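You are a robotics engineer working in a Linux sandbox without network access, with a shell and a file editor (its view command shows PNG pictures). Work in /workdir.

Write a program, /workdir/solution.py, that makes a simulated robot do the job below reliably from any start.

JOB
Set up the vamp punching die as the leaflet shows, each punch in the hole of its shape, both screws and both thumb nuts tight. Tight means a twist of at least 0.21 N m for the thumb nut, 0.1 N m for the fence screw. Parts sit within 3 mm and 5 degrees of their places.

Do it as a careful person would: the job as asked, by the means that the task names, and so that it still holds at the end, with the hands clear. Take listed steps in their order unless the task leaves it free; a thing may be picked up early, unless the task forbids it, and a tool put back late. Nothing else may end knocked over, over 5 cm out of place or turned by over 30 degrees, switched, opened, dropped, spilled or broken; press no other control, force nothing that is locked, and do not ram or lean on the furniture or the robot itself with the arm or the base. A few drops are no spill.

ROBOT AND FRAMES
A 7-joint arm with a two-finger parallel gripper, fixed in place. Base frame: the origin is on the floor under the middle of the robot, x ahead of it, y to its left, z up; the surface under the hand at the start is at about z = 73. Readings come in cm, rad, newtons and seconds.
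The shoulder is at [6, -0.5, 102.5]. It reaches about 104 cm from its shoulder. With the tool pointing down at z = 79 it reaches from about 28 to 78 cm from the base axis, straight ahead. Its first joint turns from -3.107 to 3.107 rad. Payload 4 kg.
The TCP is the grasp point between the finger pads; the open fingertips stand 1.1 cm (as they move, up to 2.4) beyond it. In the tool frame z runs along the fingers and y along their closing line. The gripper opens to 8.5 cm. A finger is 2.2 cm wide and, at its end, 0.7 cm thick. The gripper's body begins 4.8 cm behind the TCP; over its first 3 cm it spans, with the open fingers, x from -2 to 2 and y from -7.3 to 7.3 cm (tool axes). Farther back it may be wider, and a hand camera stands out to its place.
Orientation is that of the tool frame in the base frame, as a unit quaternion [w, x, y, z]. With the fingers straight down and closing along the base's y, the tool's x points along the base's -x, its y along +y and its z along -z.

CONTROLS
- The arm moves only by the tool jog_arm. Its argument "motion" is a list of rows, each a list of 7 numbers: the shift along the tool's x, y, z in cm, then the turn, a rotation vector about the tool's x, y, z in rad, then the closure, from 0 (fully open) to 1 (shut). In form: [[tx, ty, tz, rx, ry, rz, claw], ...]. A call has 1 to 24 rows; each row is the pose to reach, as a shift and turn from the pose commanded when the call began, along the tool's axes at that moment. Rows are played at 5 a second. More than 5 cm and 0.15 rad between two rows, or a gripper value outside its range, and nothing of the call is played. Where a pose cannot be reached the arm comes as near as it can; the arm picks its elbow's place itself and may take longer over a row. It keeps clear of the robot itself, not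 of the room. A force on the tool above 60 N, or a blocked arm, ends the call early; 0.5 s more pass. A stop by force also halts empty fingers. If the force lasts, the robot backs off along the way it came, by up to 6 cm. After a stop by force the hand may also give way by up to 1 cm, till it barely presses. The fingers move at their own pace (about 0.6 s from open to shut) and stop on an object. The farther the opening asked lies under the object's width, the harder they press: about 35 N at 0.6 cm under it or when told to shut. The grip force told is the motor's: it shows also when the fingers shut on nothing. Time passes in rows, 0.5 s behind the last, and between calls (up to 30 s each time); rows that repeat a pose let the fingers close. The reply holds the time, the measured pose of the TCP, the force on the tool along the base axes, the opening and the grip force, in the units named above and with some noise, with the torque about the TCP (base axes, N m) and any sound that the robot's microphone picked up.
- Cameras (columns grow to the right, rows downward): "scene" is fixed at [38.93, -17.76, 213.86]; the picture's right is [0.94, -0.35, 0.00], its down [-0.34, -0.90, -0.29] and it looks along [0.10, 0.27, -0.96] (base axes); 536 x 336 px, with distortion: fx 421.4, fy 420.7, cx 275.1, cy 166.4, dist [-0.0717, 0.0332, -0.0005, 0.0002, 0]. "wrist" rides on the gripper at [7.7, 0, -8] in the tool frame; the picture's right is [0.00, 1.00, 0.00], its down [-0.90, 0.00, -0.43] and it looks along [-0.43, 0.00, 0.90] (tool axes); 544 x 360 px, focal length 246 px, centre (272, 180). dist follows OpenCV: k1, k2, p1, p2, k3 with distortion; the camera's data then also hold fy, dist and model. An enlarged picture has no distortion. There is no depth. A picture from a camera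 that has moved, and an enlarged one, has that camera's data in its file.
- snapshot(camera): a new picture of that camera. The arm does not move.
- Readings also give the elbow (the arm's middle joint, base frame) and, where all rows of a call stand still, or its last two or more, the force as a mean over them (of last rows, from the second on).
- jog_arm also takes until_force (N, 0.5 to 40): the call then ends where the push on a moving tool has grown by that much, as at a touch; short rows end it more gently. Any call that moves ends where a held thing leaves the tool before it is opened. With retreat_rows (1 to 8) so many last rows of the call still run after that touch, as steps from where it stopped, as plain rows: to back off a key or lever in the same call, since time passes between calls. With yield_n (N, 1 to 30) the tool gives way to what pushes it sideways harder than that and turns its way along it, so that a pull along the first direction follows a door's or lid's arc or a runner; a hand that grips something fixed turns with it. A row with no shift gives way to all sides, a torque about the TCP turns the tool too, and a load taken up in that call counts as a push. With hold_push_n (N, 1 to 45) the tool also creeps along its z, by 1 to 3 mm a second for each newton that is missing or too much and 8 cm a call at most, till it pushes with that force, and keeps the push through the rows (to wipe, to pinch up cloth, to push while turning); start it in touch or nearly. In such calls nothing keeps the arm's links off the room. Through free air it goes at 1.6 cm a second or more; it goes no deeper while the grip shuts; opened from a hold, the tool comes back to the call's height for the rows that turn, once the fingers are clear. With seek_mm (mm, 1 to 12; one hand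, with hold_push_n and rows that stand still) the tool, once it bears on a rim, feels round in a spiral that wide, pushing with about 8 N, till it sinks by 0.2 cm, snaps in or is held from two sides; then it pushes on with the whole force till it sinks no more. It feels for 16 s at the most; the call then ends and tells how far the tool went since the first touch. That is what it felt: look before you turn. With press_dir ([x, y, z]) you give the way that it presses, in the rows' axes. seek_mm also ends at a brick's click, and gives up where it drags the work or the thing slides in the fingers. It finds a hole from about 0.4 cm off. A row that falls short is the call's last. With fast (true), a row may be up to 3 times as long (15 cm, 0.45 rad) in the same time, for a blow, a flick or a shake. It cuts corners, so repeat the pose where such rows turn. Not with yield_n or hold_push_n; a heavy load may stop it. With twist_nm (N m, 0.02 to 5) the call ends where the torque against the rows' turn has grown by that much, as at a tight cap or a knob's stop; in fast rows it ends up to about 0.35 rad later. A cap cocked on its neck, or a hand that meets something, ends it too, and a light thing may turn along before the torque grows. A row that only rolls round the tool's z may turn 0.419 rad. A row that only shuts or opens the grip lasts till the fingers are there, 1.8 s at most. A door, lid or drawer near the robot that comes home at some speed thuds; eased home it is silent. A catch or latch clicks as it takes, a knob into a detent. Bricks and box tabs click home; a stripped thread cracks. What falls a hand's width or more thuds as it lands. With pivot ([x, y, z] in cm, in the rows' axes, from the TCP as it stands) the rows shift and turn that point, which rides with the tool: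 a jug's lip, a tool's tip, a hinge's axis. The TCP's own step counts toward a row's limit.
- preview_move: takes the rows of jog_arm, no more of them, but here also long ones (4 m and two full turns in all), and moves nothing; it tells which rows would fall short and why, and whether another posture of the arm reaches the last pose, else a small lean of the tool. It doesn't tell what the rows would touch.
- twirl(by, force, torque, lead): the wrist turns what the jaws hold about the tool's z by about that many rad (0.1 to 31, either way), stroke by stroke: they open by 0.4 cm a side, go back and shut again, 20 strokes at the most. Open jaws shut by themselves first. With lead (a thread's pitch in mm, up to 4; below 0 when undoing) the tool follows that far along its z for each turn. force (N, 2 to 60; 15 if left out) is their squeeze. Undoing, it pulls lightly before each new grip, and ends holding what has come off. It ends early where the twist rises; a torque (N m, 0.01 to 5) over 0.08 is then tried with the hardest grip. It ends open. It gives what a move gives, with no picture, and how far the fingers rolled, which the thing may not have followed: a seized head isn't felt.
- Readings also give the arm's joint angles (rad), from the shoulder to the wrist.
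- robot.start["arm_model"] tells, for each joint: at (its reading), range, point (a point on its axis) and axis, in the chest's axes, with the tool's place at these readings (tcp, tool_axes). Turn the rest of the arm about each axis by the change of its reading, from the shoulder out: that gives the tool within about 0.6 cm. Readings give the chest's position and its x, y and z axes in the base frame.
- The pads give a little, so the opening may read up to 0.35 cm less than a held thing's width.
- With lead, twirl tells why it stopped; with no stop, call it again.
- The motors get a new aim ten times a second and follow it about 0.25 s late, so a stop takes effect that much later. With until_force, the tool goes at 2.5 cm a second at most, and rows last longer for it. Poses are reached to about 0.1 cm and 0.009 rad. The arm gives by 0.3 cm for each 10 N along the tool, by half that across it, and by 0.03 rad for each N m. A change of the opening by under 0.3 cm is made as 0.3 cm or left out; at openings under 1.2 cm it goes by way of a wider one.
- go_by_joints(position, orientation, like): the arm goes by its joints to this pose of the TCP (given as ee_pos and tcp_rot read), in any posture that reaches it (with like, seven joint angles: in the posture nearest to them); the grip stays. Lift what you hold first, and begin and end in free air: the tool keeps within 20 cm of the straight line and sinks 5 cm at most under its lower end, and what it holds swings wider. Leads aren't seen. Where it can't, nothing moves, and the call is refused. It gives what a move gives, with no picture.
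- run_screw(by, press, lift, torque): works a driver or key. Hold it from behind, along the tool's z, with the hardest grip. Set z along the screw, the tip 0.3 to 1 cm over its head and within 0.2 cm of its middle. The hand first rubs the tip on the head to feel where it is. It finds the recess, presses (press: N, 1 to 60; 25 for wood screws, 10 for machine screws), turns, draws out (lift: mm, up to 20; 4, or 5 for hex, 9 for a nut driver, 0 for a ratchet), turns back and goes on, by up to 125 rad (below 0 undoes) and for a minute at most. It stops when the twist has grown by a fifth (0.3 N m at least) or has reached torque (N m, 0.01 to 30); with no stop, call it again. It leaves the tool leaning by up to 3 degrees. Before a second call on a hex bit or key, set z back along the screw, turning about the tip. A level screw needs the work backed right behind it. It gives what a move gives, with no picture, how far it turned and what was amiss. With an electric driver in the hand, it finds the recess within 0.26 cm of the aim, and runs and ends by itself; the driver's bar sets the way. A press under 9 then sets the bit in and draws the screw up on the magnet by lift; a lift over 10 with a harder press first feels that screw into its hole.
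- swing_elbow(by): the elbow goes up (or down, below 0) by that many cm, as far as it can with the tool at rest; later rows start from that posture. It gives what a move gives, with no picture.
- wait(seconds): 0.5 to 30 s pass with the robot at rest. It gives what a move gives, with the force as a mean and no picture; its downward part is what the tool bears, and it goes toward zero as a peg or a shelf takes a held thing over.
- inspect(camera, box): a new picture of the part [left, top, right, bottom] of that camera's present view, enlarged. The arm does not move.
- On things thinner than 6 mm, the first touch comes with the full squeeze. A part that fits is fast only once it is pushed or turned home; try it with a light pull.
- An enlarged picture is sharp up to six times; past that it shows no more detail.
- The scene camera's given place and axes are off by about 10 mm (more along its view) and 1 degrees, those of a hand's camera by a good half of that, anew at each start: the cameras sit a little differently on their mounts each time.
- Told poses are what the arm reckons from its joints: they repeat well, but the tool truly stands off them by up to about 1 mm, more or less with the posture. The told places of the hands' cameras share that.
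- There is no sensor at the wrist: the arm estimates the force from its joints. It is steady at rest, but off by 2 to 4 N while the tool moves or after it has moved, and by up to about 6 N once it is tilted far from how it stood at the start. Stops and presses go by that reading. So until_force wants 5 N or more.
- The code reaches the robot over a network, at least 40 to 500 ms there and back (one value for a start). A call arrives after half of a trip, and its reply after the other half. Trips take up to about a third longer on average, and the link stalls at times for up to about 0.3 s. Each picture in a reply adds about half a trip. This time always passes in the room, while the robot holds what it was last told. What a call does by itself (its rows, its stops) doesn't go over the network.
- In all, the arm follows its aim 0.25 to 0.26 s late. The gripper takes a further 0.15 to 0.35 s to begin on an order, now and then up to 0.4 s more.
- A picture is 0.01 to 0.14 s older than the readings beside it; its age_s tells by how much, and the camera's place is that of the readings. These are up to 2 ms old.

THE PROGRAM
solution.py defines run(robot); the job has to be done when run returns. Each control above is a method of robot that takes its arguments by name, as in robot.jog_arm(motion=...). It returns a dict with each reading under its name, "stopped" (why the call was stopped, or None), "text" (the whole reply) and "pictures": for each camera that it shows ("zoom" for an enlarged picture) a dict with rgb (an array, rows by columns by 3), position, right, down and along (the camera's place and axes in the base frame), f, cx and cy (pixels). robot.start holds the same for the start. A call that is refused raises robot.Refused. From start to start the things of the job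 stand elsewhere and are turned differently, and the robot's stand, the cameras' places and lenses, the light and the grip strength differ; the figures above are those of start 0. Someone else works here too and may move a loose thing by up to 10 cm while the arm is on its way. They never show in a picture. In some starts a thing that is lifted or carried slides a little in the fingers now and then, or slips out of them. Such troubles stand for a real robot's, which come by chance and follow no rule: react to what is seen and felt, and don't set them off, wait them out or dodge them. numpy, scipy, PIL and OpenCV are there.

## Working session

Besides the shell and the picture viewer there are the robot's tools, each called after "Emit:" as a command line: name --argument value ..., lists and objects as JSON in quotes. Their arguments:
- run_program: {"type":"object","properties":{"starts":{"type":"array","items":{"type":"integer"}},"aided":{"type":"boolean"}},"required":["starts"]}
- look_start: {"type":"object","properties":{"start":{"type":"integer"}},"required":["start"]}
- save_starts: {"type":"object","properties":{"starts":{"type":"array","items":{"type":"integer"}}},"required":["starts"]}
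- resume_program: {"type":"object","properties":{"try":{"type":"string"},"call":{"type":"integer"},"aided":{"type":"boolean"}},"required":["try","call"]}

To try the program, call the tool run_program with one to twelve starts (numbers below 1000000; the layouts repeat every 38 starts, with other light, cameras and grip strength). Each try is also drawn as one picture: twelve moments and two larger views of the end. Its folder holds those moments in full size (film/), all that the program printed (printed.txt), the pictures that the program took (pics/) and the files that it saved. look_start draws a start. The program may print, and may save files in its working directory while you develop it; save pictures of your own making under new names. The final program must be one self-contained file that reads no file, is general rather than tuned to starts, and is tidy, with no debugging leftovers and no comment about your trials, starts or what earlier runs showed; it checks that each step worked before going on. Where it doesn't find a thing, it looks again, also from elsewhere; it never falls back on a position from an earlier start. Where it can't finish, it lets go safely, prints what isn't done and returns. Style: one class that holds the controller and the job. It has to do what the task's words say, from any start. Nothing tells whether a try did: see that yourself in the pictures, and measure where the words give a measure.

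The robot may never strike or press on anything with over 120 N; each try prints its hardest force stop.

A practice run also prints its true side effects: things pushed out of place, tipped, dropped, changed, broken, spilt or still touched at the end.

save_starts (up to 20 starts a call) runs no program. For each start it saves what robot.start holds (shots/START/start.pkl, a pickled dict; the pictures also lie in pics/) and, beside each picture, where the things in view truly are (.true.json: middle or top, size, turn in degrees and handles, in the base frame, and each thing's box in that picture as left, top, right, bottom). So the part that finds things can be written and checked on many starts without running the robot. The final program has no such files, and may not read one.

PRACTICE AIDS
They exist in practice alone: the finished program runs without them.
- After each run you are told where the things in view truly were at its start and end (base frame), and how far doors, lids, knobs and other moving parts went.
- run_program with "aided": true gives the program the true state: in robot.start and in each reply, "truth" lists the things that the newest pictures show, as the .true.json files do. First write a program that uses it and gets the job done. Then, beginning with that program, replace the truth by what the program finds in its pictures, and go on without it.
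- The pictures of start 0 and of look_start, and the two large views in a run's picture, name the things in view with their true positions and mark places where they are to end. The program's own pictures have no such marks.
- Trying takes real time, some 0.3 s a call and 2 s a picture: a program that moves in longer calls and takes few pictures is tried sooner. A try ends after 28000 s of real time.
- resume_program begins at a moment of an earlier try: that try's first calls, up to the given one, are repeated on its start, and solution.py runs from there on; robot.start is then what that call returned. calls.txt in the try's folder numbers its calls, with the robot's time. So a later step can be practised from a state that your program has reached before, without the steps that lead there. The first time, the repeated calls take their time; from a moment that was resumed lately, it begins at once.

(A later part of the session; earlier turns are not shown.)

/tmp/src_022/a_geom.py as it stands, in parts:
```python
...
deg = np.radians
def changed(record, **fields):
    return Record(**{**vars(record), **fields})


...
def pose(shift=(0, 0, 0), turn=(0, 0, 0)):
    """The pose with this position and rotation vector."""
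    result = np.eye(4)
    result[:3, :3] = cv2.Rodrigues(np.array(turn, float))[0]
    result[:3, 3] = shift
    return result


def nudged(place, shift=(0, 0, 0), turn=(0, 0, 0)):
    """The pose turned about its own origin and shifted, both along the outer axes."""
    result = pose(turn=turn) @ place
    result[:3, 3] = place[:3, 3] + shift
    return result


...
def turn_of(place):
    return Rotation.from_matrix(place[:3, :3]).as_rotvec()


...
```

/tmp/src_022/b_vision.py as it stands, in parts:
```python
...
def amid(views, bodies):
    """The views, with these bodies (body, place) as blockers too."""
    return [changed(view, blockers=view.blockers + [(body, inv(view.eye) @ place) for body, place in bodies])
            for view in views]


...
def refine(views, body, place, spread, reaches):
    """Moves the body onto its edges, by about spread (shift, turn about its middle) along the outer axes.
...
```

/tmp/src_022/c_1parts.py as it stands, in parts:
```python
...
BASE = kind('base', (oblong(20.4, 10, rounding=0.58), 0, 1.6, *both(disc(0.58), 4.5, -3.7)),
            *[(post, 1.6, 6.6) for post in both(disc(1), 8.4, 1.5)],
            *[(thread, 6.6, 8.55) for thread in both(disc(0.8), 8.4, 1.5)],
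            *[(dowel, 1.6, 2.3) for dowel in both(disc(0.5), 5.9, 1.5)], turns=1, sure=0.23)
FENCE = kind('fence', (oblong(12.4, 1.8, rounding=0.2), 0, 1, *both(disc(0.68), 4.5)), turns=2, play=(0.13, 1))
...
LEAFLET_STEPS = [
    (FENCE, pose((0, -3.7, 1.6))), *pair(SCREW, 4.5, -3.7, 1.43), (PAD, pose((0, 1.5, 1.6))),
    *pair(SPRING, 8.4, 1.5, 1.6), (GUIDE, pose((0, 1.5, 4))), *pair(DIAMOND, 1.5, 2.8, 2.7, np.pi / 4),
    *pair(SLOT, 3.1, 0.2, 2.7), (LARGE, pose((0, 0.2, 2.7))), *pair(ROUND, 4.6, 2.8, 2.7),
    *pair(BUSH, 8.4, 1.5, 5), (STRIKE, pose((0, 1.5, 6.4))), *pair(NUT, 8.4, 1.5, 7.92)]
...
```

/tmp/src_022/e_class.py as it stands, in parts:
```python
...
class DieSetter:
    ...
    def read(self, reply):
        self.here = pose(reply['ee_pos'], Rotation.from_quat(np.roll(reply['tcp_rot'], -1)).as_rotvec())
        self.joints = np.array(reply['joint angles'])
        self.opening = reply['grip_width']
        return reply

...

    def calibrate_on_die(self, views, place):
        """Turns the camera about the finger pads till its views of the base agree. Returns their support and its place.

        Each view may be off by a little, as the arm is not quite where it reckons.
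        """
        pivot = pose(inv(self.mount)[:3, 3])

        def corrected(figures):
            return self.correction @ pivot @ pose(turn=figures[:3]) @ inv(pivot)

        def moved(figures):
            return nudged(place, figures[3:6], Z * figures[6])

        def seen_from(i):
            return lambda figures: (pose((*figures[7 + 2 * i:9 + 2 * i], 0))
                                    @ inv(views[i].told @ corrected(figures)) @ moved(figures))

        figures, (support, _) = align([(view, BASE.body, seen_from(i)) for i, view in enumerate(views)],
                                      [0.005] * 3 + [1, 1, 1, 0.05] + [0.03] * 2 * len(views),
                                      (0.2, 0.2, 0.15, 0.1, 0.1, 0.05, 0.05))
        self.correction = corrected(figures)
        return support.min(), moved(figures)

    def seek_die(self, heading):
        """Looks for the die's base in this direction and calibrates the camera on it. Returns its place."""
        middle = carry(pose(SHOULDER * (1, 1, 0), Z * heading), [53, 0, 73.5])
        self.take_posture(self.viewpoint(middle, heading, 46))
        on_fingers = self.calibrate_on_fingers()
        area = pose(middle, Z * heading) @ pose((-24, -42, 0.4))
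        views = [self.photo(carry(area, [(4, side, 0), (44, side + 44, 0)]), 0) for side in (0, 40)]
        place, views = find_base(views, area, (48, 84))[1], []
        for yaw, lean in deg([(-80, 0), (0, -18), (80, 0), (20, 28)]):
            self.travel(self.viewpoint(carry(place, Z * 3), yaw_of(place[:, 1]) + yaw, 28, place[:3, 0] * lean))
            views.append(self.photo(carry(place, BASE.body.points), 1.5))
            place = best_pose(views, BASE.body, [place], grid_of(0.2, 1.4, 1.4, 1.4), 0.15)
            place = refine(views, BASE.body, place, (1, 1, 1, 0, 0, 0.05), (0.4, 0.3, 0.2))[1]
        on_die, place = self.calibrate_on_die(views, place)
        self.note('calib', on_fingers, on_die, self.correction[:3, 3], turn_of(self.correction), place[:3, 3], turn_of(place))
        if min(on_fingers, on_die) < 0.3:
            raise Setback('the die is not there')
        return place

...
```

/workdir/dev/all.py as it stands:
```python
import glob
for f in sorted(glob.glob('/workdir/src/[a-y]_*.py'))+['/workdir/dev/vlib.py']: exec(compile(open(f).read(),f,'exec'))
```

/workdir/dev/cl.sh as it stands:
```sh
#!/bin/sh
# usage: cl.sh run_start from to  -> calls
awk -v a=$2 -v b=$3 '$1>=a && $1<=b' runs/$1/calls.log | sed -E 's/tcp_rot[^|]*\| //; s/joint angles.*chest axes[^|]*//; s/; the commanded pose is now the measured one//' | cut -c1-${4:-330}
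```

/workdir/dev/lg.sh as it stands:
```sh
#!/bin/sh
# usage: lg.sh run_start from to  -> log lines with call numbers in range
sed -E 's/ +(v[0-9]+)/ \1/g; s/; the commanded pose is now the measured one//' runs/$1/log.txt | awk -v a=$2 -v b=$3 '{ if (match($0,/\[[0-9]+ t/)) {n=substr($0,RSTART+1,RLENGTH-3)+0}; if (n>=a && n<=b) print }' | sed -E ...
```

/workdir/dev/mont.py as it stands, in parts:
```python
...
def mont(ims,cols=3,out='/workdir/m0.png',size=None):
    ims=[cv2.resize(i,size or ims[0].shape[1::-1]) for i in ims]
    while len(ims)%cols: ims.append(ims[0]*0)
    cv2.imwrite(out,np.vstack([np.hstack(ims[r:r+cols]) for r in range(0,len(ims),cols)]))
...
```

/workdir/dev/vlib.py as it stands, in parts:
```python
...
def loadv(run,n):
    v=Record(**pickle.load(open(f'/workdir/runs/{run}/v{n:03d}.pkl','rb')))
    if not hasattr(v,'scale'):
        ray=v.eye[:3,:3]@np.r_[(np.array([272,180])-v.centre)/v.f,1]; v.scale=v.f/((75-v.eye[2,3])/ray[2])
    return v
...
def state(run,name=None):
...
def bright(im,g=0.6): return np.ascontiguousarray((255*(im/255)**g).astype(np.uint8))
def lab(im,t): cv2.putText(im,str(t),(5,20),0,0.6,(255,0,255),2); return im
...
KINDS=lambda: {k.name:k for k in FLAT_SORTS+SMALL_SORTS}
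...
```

```bash
cd /workdir; dev/lg.sh 022_start3 672 770 165 | grep -v "found\|STATE" | head -24; for s in 0 2 7 9 10 11 13 16 19; do echo $s $(grep -a -o "die 0\.[0-9]*" runs/022_start$s/log.txt | cut -c5- | tail -16); done
```

```text
 v243 v244 v245 v246[673 t1844] die 0.49 [0.01 -0.03 -0.00 t0 h-0.1]
[673 t1844] examine bush 0.89 [8.43 1.56 5.02 t1 h-90.2] was [8.40 1.50 5.00 t0 h-90.0]
[673 t1844] SEATED bush [8.44 1.53 5.00 t0 h-90.5]
 v247 v248[677 t1852] examine strike plate 0.65 [-25.02 -9.58 -0.04 t1 h0.1] was [-25.02 -9.54 -0.03 t0 h0.2]
[677 t1852] plan strike plate [1.302] 4.4 0.35 seat
 v249[679 t1858] last look 0.62 [-0.006 -0.011 -0.   ] tool [-25.02 -9.56 2.40 t180 h-179.9] [ 1.016  0.897 -0.415  1.339  0.386  0.986  0.85 ]
[682 t1865] gripped -0.03 4.42 4.4 [ 0.021  0.    -0.026]
 v250[687 t1876] in hand [0. 0. 0.] [0. 0. 0.] 4.42
[689 t1880] put 1.58 [-0.02 1.50 8.77 t180 h-0.0] [ 0.918  0.934  0.318  1.068 -0.274  1.182 -1.41 ]
[690 t1897] sought [ 0.024 -0.133  1.51 ]
[690 t1897] SETBACK the strike plate does not go into its seat
[694 t1904] SETBACK the strike plate has slipped out
 .. v272[738 t1971] die 0.27 [-7.60 -0.29 -0.00 t0 h9.5]
[738 t1971] ['strik?[0.04 2.09 4.35 t2 h0.1]']
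 v273 v274 v275 v276[744 t2007] die 0.41 [-7.60 -0.33 -0.00 t0 h9.5]
[744 t2007] examine strike plate 0.36 [-0.03 2.12 4.27 t2 h-0.1] was [0.04 2.09 4.35 t2 h0.1]
 v277 v278 v279 v280[750 t2014] die 0.36 [-7.59 -0.34 -0.00 t0 h9.6]
[750 t2014] examine strike plate 0.49 [0.03 2.16 4.25 t2 h-0.1] was [0.04 2.09 4.35 t2 h0.1]
[750 t2014] SETBACK the strike plate cannot be gripped
 v281 v282[754 t2024] die 0.41 [-7.58 -0.35 -0.00 t0 h9.6]
 v283 v284 v285 v286[760 t2030] die 0.42 [-7.58 -0.33 -0.00 t0 h9.5]
[760 t2030] examine strike plate 0.39 [-0.03 2.14 4.21 t0 h-0.1] was [0.02 2.14 4.25 t0 h-0.1]
 v287 v288 v289 v290[766 t2037] die 0.34 [-7.60 -0.34 -0.00 t0 h9.5]
[766 t2037] examine strike plate 0.5 [0.00 2.16 4.25 t3 h-0.1] was [0.02 2.14 4.25 t0 h-0.1]
0 0.4 0.4 0.41 0.4 0.41 0.43 0.38 0.33 0.29 0.29 0.27 0.28 0.26 0.28 0.28 0.27
2 0.35 0.36 0.37 0.37 0.36 0.36 0.32 0.26 0.25 0.22 0.27 0.23 0.22 0.24 0.22 0.23
7 0.4 0.38 0.39 0.4 0.4 0.38 0.36 0.29 0.31 0.24 0.25 0.24 0.27 0.19 0.25 0.25
9 0.4 0.39 0.36 0.34 0.37 0.35 0.33 0.36 0.32 0.26 0.25 0.25 0.25 0.25 0.25 0.25
10 0.48 0.47 0.43 0.48 0.44 0.42 0.47 0.4 0.35 0.33 0.32 0.33 0.34 0.32 0.33 0.32
11 0.38 0.39 0.38 0.38 0.39 0.41 0.43 0.45 0.39 0.35 0.36 0.36 0.36 0.36 0.36 0.36
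13 0.42 0.4 0.4 0.45 0.43 0.42 0.37 0.3 0.49 0.26 0.27 0.27 0.27 0.27 0.27 0.26
16 0.45 0.43 0.45 0.45 0.44 0.41 0.38 0.33 0.43 0.26 0.28 0.27 0.28 0.28 0.29 0.28
19 0.41 0.4 0.41 0.42 0.41 0.43 0.46 0.41 0.33 0.29 0.29 0.29 0.3 0.3 0.29 0.29
```

```bash
cd /workdir; export OPENBLAS_NUM_THREADS=1; dev/cl.sh 022_start3 683 696 300; python - <<'EOF'
exec(open('/workdir/dev/all.py').read())
ims=[lab(bright(np.ascontiguousarray(loadv('022_start3',n).rgb[:,:,::-1]),0.8),n) for n in (243,249,250,273,275,279)]
mont(ims,3,'/workdir/m0.png',None)
EOF
```

```text
683 jog_arm 5 {} time_s: 1866.5 | ee_pos: [24.83, 53.84, 78.75] | force: [0.3, 2.5, -6.7] | mean force: [0.35, 1.92, -6.26] | moment: [-0.14, -0.05, -0.15] | grip_width: 4.42 | finger_force: 34.1 | 
684 jog_arm 15 {} time_s: 1870.4 | ee_pos: [36.19, 51.18, 86.19] | force: [0.6, 1.6, -4.5] | moment: [-0.06, 0.07, -0.14] | grip_width: 4.42 | finger_force: 33.4 | 
685 jog_arm 10 {} time_s: 1873.3 | ee_pos: [47.21, 45.92, 86.35] | force: [-0.3, 2.4, -7.0] | moment: [-0.25, -0.1, -0.18] | grip_width: 4.42 | finger_force: 33.8 | 
686 jog_arm 8 {} time_s: 1875.8 | ee_pos: [50.27, 43.81, 86.0] | force: [0.3, 0.3, -7.4] | mean force: [0.23, 0.3, -7.29] | moment: [-0.02, 0.05, -0.02] | grip_width: 4.42 | finger_force: 33.7 | 
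688 jog_arm 16 {'until_force': 12} time_s: 1878.5 | ee_pos: [50.22, 43.83, 84.03] | force: [0.6, 2.9, -1.5] | moment: [-0.36, 0.01, -0.05] | grip_width: 3.36 | finger_force: 0.0 | | stopped in row 8: the held thing left the tool
689 jog_arm 1 {} time_s: 1879.6 | ee_pos: [50.27, 43.86, 84.23] | force: [1.1, 1.8, 2.4] | mean force: [1.2, 1.66, 2.5] | moment: [-0.23, 0.02, -0.08] | grip_width: 2.56 | finger_force: 34.0 | 
690 jog_arm 3 {'hold_push_n': 10, 'press_dir': [-0.0023138388744910064, -0.005532832334598961, 0.9999820167963123], 'seek_mm': 5} time_s: 1896.8 | ee_pos: [50.29, 43.75, 84.16] | force: [-2.6, 10.8, 5.1] | mean force: [0.38, 1.45, 7.62] | moment: [0.19, 0.17, 0.11] | grip_width: 2.56 | finger_force:
691 jog_arm 5 {} time_s: 1898.6 | ee_pos: [50.22, 43.19, 85.57] | force: [-1.7, 6.8, -4.8] | mean force: [-1.36, 6.96, -4.7] | moment: [-0.04, 0.07, -0.02] | grip_width: 2.56 | finger_force: 33.9 | 
692 jog_arm 14 {} time_s: 1902.3 | ee_pos: [42.3, 46.82, 85.14] | force: [6.0, -3.5, -3.7] | moment: [0.09, 0.42, 0.0] | grip_width: 2.24 | finger_force: 22.3 | 
693 jog_arm 11 {} time_s: 1903.2 | ee_pos: [41.3, 47.71, 85.86] | force: [0.0, 1.9, -0.8] | moment: [-0.11, -0.06, -0.13] | grip_width: 0.0 | finger_force: 25.2 | | stopped in row 1: the held thing left the tool
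694 jog_arm 1 {} time_s: 1904.2 | ee_pos: [41.32, 47.7, 85.85] | force: [0.6, 2.3, -0.5] | mean force: [0.59, 2.29, -0.55] | moment: [-0.17, 0.08, -0.13] | grip_width: 0.0 | finger_force: 25.1 | 
695 jog_arm 10 {} time_s: 1907.0 | ee_pos: [28.17, 63.42, 101.71] | force: [-1.8, 2.5, 0.2] | mean force: [-1.64, 2.91, 0.35] | moment: [-0.07, -0.25, -0.17] | grip_width: 0.0 | finger_force: 25.2 | 
```

View /workdir/m0.png

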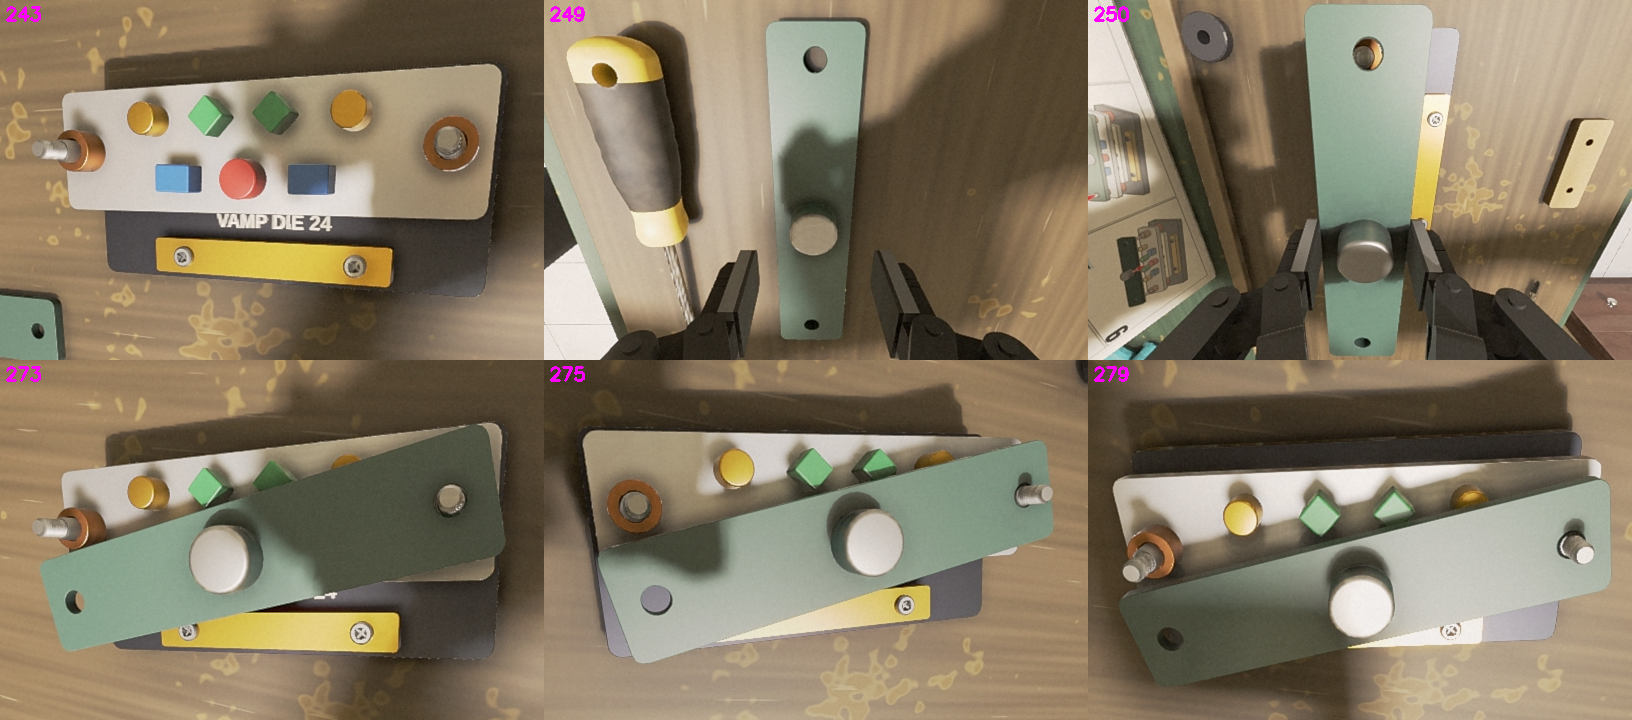

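```bash
cd /workdir; grep -a calib runs/022_start2/log.txt | cut -c1-220; dev/lg.sh 022_start2 525 625 170 | grep -v "found\|STATE\|die 0"; echo; dev/lg.sh 022_start7 410 445 170 | grep -v "found\|STATE\|die 0"; echo; dev/lg.sh 022_start10 56 135 170 | grep -v "found\|STATE\|die 0"; echo; for d in runs/02[12]_*; do grep -a -A1 "left the tool" $d/calls.log | grep -a -o "grip_width: [0-9.]*" | cut -d' ' -f2 | paste - - | tr '\t\n' '> '; done
```

```text
   v0   v1   v2   v3   v4   v5   v6   v7[17 t31 r48 c6] calib 0.6148474250074976 0.15336994681075844 [ 0.112 -0.52  -1.645] [ 0.008 -0.007 -0.005] [29.732 44.569 72.304] [-0.     0.    -0.787]
   v8   v9   v10   v11   v12   v13   v14   v15[33 t59 r88 c12] calib 0.5697320668591616 0.46210753213709693 [ 0.101 -0.521 -1.694] [ 0.008 -0.005 -0.004] [49.135 28.632 73.814] [-0.     0.    -0.788]
[527 t1226] fence 0.57 [-0.02 -3.72 1.60 t0 h-179.9]
[527 t1226] examine round punch 0.52 [-4.60 2.87 2.71 t1 h-44.6] was [-4.60 2.80 2.70 t0 h-45.0]
[527 t1226] SEATED round punch [-4.61 2.84 2.71 t0 h-44.5]
 v191 v192[531 t1233] examine round punch 0.6 [6.06 -25.11 0.22 t79 h88.8] was [6.36 -25.13 0.36 t82 h90.4]
[531 t1233] plan round punch [2.102] 1.4 0.35 seat
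 v193[533 t1244] last look 0.3 [-0.031 -0.033 -0.   ] tool [6.27 -20.44 2.64 t131 h87.2] [ 0.461  1.012 -0.012  1.407  0.208  1.562  0.169]
[536 t1250] gripped -0.04 1.36 1.4 [-0.034 -0.    -0.023]
 v194[540 t1258] in hand [0. 0. 0.] [0. 0. 0.] 1.36
[542 t1262] put 1.59 [5.92 2.26 8.33 t150 h157.5] [-0.136  0.967 -0.672  1.379  0.019  0.967  1.648]
[544 t1268] sought [ 0.29  -0.155  0.592]
[544 t1268] SETBACK the round punch does not go into its seat
 v195[550 t1281] in hand [0. 0. 0.] [0. 0. 0.] 1.36
[551 t1284] put -0.05 [32.23 -15.64 5.03 t150 h-6.3] [ 0.618  0.888  0.74   1.845 -0.342  0.298 -0.756]
[560 t1300] fence 0.55 [-0.01 -3.73 1.60 t0 h-180.0]
 v198 v199[564 t1307] examine round punch 0.05 [33.29 -15.91 -0.36 t2 h173.6] was [33.61 -15.88 -0.00 t0 h173.6]
[564 t1307] SETBACK the round punch is not where it was
[609 t1366] fence 0.61 [-0.01 -3.71 1.60 t0 h180.0]
[609 t1366] ['round[-4.60 2.80 2.70 t0 h0.0]', 'round[33.54 -15.61 0.37 t81 h176.0]']
 v222 v223[613 t1393] examine round punch 0.64 [33.56 -15.78 0.45 t82 h176.9] was [33.54 -15.61 0.37 t81 h176.0]
[613 t1393] plan round punch [2.094] 1.4 0.35 seat
 v224[615 t1406] last look 0.49 [0.051 0.003 0.   ] tool [29.10 -15.43 2.40 t121 h-4.7] [ 0.941  1.068  0.709  2.044 -1.592 -0.421  0.159]
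[618 t1412] gripped -0.01 1.36 1.4 [0.029 0.    0.034]
 v225[625 t1436] in hand [0. 0. 0.] [ 0. -0.  0.] 1.36

[413 t1021] fence 0.58 [-0.00 -3.68 1.60 t0 h179.8]
[413 t1021] examine diamond punch 0.6 [1.55 2.80 2.84 t1 h-133.7] was [1.50 2.80 2.70 t0 h-135.0]
[413 t1021] SEATED diamond punch [1.52 2.82 2.84 t0 h-132.8]
 v153 v154[417 t1030] examine slot punch 0.64 [-5.03 9.86 0.74 t91 h52.9] was [-5.04 9.90 0.64 t89 h52.9]
[417 t1030] plan slot punch [1.471] 1.2 0.35 [-19.61 5.87 0.60 t90 h-58.8]
 v155[419 t1045] last look 0.65 [0.015 0.046 0.   ] tool [-4.48 9.50 2.85 t173 h143.1] [ 0.531  0.998 -0.295  1.011  0.353  1.255  0.878]
[422 t1053] gripped 0.02 0.0 1.2 [-0.009 -0.     0.026]
[424 t1056] SETBACK the fingers did not close on the slot punch
[428 t1063] fence 0.58 [-0.02 -3.69 1.60 t0 h179.9]
 v158 v159[432 t1070] examine slot punch 0.23 [-6.06 9.21 0.07 t2 h147.0] was [-4.97 9.85 0.67 t91 h53.0]
 v160 v161[436 t1079] examine slot punch 0.46 [-9.90 10.88 0.66 t93 h59.5] was [-4.97 9.85 0.67 t91 h53.0]
[436 t1079] plan slot punch [0.342] 1.7 0.35 [-19.55 5.85 0.60 t90 h-58.7]
 v162[438 t1090] last look 0.64 [ 0.045 -0.016  0.   ] tool [-7.61 9.61 3.01 t168 h149.5] [ 0.672  1.012 -0.199  0.972  0.358  1.312  0.911]
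[441 t1097] gripped 0.02 1.67 1.7 [ 0.007 -0.     0.016]
 v163[445 t1106] in hand [0. 0. 0.] [ 0.  0. -0.] 1.67

[56 t106] ['fence[-10.22 13.02 0.08 t0 h-0.3]']
 v27 v28[60 t144] examine fence 0.68 [-10.23 12.95 0.01 t1 h-0.5] was [-10.22 13.02 0.08 t0 h-0.3]
[60 t144] drag [-10.16 13.24 3.65 t168 h90.0] [ 1.419 -2.118  0.   ]
 v29 v30[68 t162] examine fence 0.25 [-9.00 11.33 0.03 t1 h-1.7] was [-8.81 10.84 0.00 t0 h-0.5]
 v31 v32[72 t167] examine fence 0.25 [-8.99 11.33 0.04 t2 h-1.7] was [-8.81 10.84 0.00 t0 h-0.5]
[72 t167] SETBACK the fence is not where it was
[116 t239] ['fence[-8.99 11.10 0.09 t0 h174.8]']
 v55 v56[120 t276] examine fence 0.64 [-8.99 11.06 0.03 t1 h174.6] was [-8.99 11.10 0.09 t0 h174.8]
[120 t276] drag [-8.79 10.64 3.82 t155 h122.3] [ 2.83  -0.701  0.   ]
 v57 v58[128 t296] examine fence 0.68 [-6.34 10.50 0.04 t0 h173.4] was [-6.15 10.36 0.03 t0 h174.7]
[128 t296] plan fence [2.766] 1.7999999999999998 0.35 seat
 v59[130 t302] last look 0.63 [-0.004 -0.039  0.   ] tool [-2.37 10.05 2.78 t180 h173.4] [ 0.759  1.258 -0.281  0.447  0.269  1.457  1.356]
[133 t310] gripped -0.09 1.8 1.8 [ 0.002  0.    -0.095]

0.0>0.0 0.0>0.0 0.0>0.0 0.0>0.0 0.0>0.0 0.0>0.0 0.0>0.0 0.0>0.0 0.0>0.0 0.0>0.0 0.0>0.0 0.0>0.0 0.0>0.0 0.0>0.0 0.0>0.0 0.0>0.0 0.0>0.0 0.0>1.87 0.0>0.0 0.0>0.0 0.0>0.0 0.0>0.0 0.0>0.0 0.0>0.0 0.0>0.0 0.0>0.0 3.04>0.0 0.0>0.0 0.0>0.0 0.0>0.0 0.0>0.0 0.0>0.0 0.0>0.0 0.0>0.0 0.0>0.0 0.0>0.0 0.0>0.0 4.54>0.0 0.0>0.0 3.36>2.56 0.0>0.0 0.0>0.0 0.0>0.0 0.0>0.0 0.0>0.0 0.0>0.0 0.0>0.0 0.0>0.0 0.0>0.0 0.0>0.0 0.0>0.0 0.0>0.0 0.0>0.0 0.0>0.0 0.0>0.0 0.0>0.0 
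```

```bash
cd /workdir; export OPENBLAS_NUM_THREADS=1; cat > dev/t_z.py <<'EOF'
exec(open('/workdir/dev/all.py').read())
import re
for st in (0,2,3,4,7,9,10,11,13,14,16,19):
    run=f'022_start{st}'; s=state(run,'s1'); s.things=[s.base]; L=open(f'/workdir/runs/{run}/log.txt').read().split('\n'); out=[]
    for i,l in enumerate(L):
        ns=[int(x) for x in re.findall(r'v(\d+)',l.split('[')[0])]
        if ' die 0.' in l and len(ns)==4 and len(out)<4:
            e=[x for x in L[i+1:i+3] if 'examine' in x]
            if not e: continue
            m=re.search(r'examine (\w+) \S+ \[(\S+) (\S+) (\S+) t(\d+)',e[0])
            if not m or int(m[5])>4 or float(m[4])<1.2: continue
            d=re.search(r'die \S+ \[(\S+) (\S+) (\S+) t0 h(\S+)\]',l); T=s.board@pose((float(d[1]),float(d[2]),0),Z*deg(float(d[4])))
            V=amid([loadv(run,n) for n in ns[::2]],[(FENCE.body,T@LEAFLET_STEPS[0][1])])
            q,p=refine(V,BASE.body,T,(0.3,0.3,0.3,0,0,0.03),(0.25,0.15,0.1,0.06))
            z0=s.board[2,3]; out.append('%s %.2f base %.2f |'%(m[1][:2],z0+float(m[4])-(1.6 if m[1]=='fence' else 1.43),p[2,3]))
    print(st,'cal %.2f |'%s.board[2,3],*out)
EOF
python dev/t_z.py
```

```text
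0 cal 73.86 | fe 73.97 base 73.87 | sc 73.90 base 73.86 | sc 73.87 base 73.88 | sc 73.82 base 73.85 |
2 cal 73.81 | fe 73.90 base 73.83 | sc 73.88 base 73.85 | sc 73.85 base 73.83 | sc 73.87 base 73.85 |
3 cal 73.88 | fe 73.88 base 73.86 | sc 73.81 base 73.83 | sc 73.83 base 73.87 | pa 74.10 base 73.90 |
4 cal 73.74 | fe 73.88 base 73.82 | fe 73.90 base 73.81 | sc 73.91 base 73.77 | sc 73.90 base 73.79 |
7 cal 73.75 | fe 73.87 base 73.78 | sc 73.86 base 73.80 | sc 73.87 base 73.82 | sc 73.87 base 73.80 |
9 cal 73.78 | fe 73.90 base 73.83 | sc 73.87 base 73.83 | fe 73.90 base 73.81 | fe 73.91 base 73.82 |
10 cal 73.86 | fe 73.87 base 73.86 | sc 73.83 base 73.85 | sc 73.85 base 73.86 | sc 73.75 base 73.87 |
11 cal 73.84 | fe 73.85 base 73.84 | sc 73.87 base 73.83 | sc 73.84 base 73.83 | pa 74.05 base 73.84 |
13 cal 73.92 | fe 73.95 base 73.92 | sc 73.94 base 73.93 | sc 73.86 base 73.90 | sc 73.71 base 73.88 |
14 cal 73.76 | fe 74.04 base 73.80 | fe 73.97 base 73.79 | fe 73.96 base 73.79 | fe 74.04 base 73.91 |
16 cal 73.85 | fe 73.92 base 73.85 | sc 73.85 base 73.87 | sc 73.79 base 73.85 | sc 73.87 base 73.87 |
19 cal 73.79 | fe 73.94 base 73.85 | sc 73.85 base 73.80 | sc 73.62 base 73.84 | sc 73.88 base 73.85 |
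```

```bash
cd /workdir; export OPENBLAS_NUM_THREADS=1; grep -a -h -o "sound[^|]*" runs/022_*/calls.log | sort | uniq -c | sort -rn | head -5; cat > dev/t_z2.py <<'EOF'
src=open('/workdir/dev/all.py').read(); exec(src)
import re,inspect
code=open('/workdir/src/e_class.py').read(); a=code.index('    def calibrate_on_die'); b=code.index('    def seek_die')
import textwrap
exec(textwrap.dedent(code[a:b]).replace('calibrate_on_die','pinned').replace('[1, 1, 1, 0.05]','[1, 1, 0.003, 0.05]'))
for st in (0,2,3,4,7,9,10,11,13,14,16,19):
    run=f'022_start{st}'; s=state(run,'s1'); L=open(f'/workdir/runs/{run}/log.txt').read().split('\n')
    ns=[int(x) for x in re.findall(r'v(\d+)',[l for l in L if 'calib' in l][-1].split('[')[0])][-4:]; V=[loadv(run,n) for n in ns]
    c0=s.correction; s.correction=inv(V[0].told)@V[0].eye; q,p=pinned(s,V,nudged(s.board,Z*(73.85-s.board[2,3]))); c1=s.correction; out=[]
    for l in L:
        m=re.search(r'examine (fence|pad|guide plate|strike plate|spring|bush) \S+ \[(\S+) (\S+) (\S+) t(\d+) h(\S+)\]',l); ns=[int(x) for x in re.findall(r'v(\d+)',l.split('[')[0])]
        if m and len(ns)==2 and float(m[4])<0.5 and int(m[5])<3 and len(out)<5:
            k=KINDS()[m[1]]; T=s.board@pose((float(m[2]),float(m[3]),float(m[4])),Z*deg(float(m[6]))); W=[loadv(run,n) for n in ns]
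            r=[refine([changed(v,eye=v.told@c) for v in W],k.body,T,(0.2,0.2,0.2,0.001,0.001,0.1),(0.2,0.12,0.08,0.08))[1][:3,3] for c in (c0,c1)]
            out.append('%s %.2f>%.2f(%.2f)'%(m[1][:2],r[0][2],r[1][2],norm((r[0]-r[1])[:2])))
    print(st,'%.2f q%.2f'%(s.board[2,3],q),np.round(turn_of(inv(c0)@c1)*1000,1),*out)
EOF
python dev/t_z2.py
```

```text
0 73.86 q0.50 [-0.1  0.  -0. ] fe 73.94>73.94(0.00) pa 73.93>73.93(0.00) gu 73.90>73.90(0.00) st 73.88>73.88(0.00)
2 73.81 q0.46 [ 0.4 -0.3  0.4] fe 73.88>73.88(0.01) pa 73.93>73.93(0.01) sp 73.88>73.88(0.00) sp 73.87>73.87(0.00) gu 73.92>73.92(0.01)
3 73.88 q0.48 [-0.2  0.   0. ] fe 73.81>73.81(0.00) pa 73.93>73.93(0.00) gu 73.88>73.88(0.00) gu 73.89>73.89(0.00) st 73.84>73.84(0.00)
4 73.74 q0.50 [1.3 0.  0. ] fe 73.95>73.95(0.02) pa 73.89>73.89(0.01)
7 73.75 q0.49 [ 1.2 -0.4  0.5] fe 73.91>73.92(0.02) pa 73.88>73.88(0.02) sp 73.88>73.88(0.01) gu 73.92>73.92(0.02) bu 73.94>73.93(0.01)
9 73.78 q0.47 [ 0.7 -0.4  0.3] fe 73.90>73.90(0.01) fe 73.87>73.87(0.01) pa 73.92>73.93(0.01) sp 73.92>73.92(0.01) sp 73.87>73.87(0.00)
10 73.86 q0.49 [-0. -0.  0.] fe 73.87>73.87(0.00) fe 73.90>73.90(0.00) fe 73.93>73.93(0.00) fe 73.88>73.88(0.00) fe 73.90>73.90(0.00)
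11 73.84 q0.51 [ 0.1  0.  -0. ] fe 73.86>73.86(0.00) pa 73.87>73.87(0.00) sp 73.82>73.82(0.00) gu 73.87>73.87(0.00) bu 73.90>73.90(0.00)
13 73.92 q0.47 [-0.6  0.  -0.4] fe 73.93>73.93(0.01) pa 73.92>73.92(0.01) pa 73.96>73.96(0.01) pa 73.93>73.93(0.01) sp 73.91>73.91(0.01)
14 73.76 q0.48 [ 1.  -0.3  0.5] fe 74.10>74.10(0.02) fe 74.12>74.12(0.01) fe 74.02>74.02(0.01) fe 74.04>74.04(0.01)
16 73.85 q0.48 [-0.  0. -0.] fe 73.84>73.84(0.00) pa 73.93>73.93(0.00) sp 73.87>73.87(0.00) sp 73.85>73.85(0.00) sp 73.91>73.91(0.00)
19 73.79 q0.48 [ 0.5 -0.  -0.2] fe 73.89>73.89(0.01) pa 73.90>73.90(0.01) sp 73.94>73.94(0.01) sp 73.91>73.91(0.01) gu 73.87>73.87(0.01)
```

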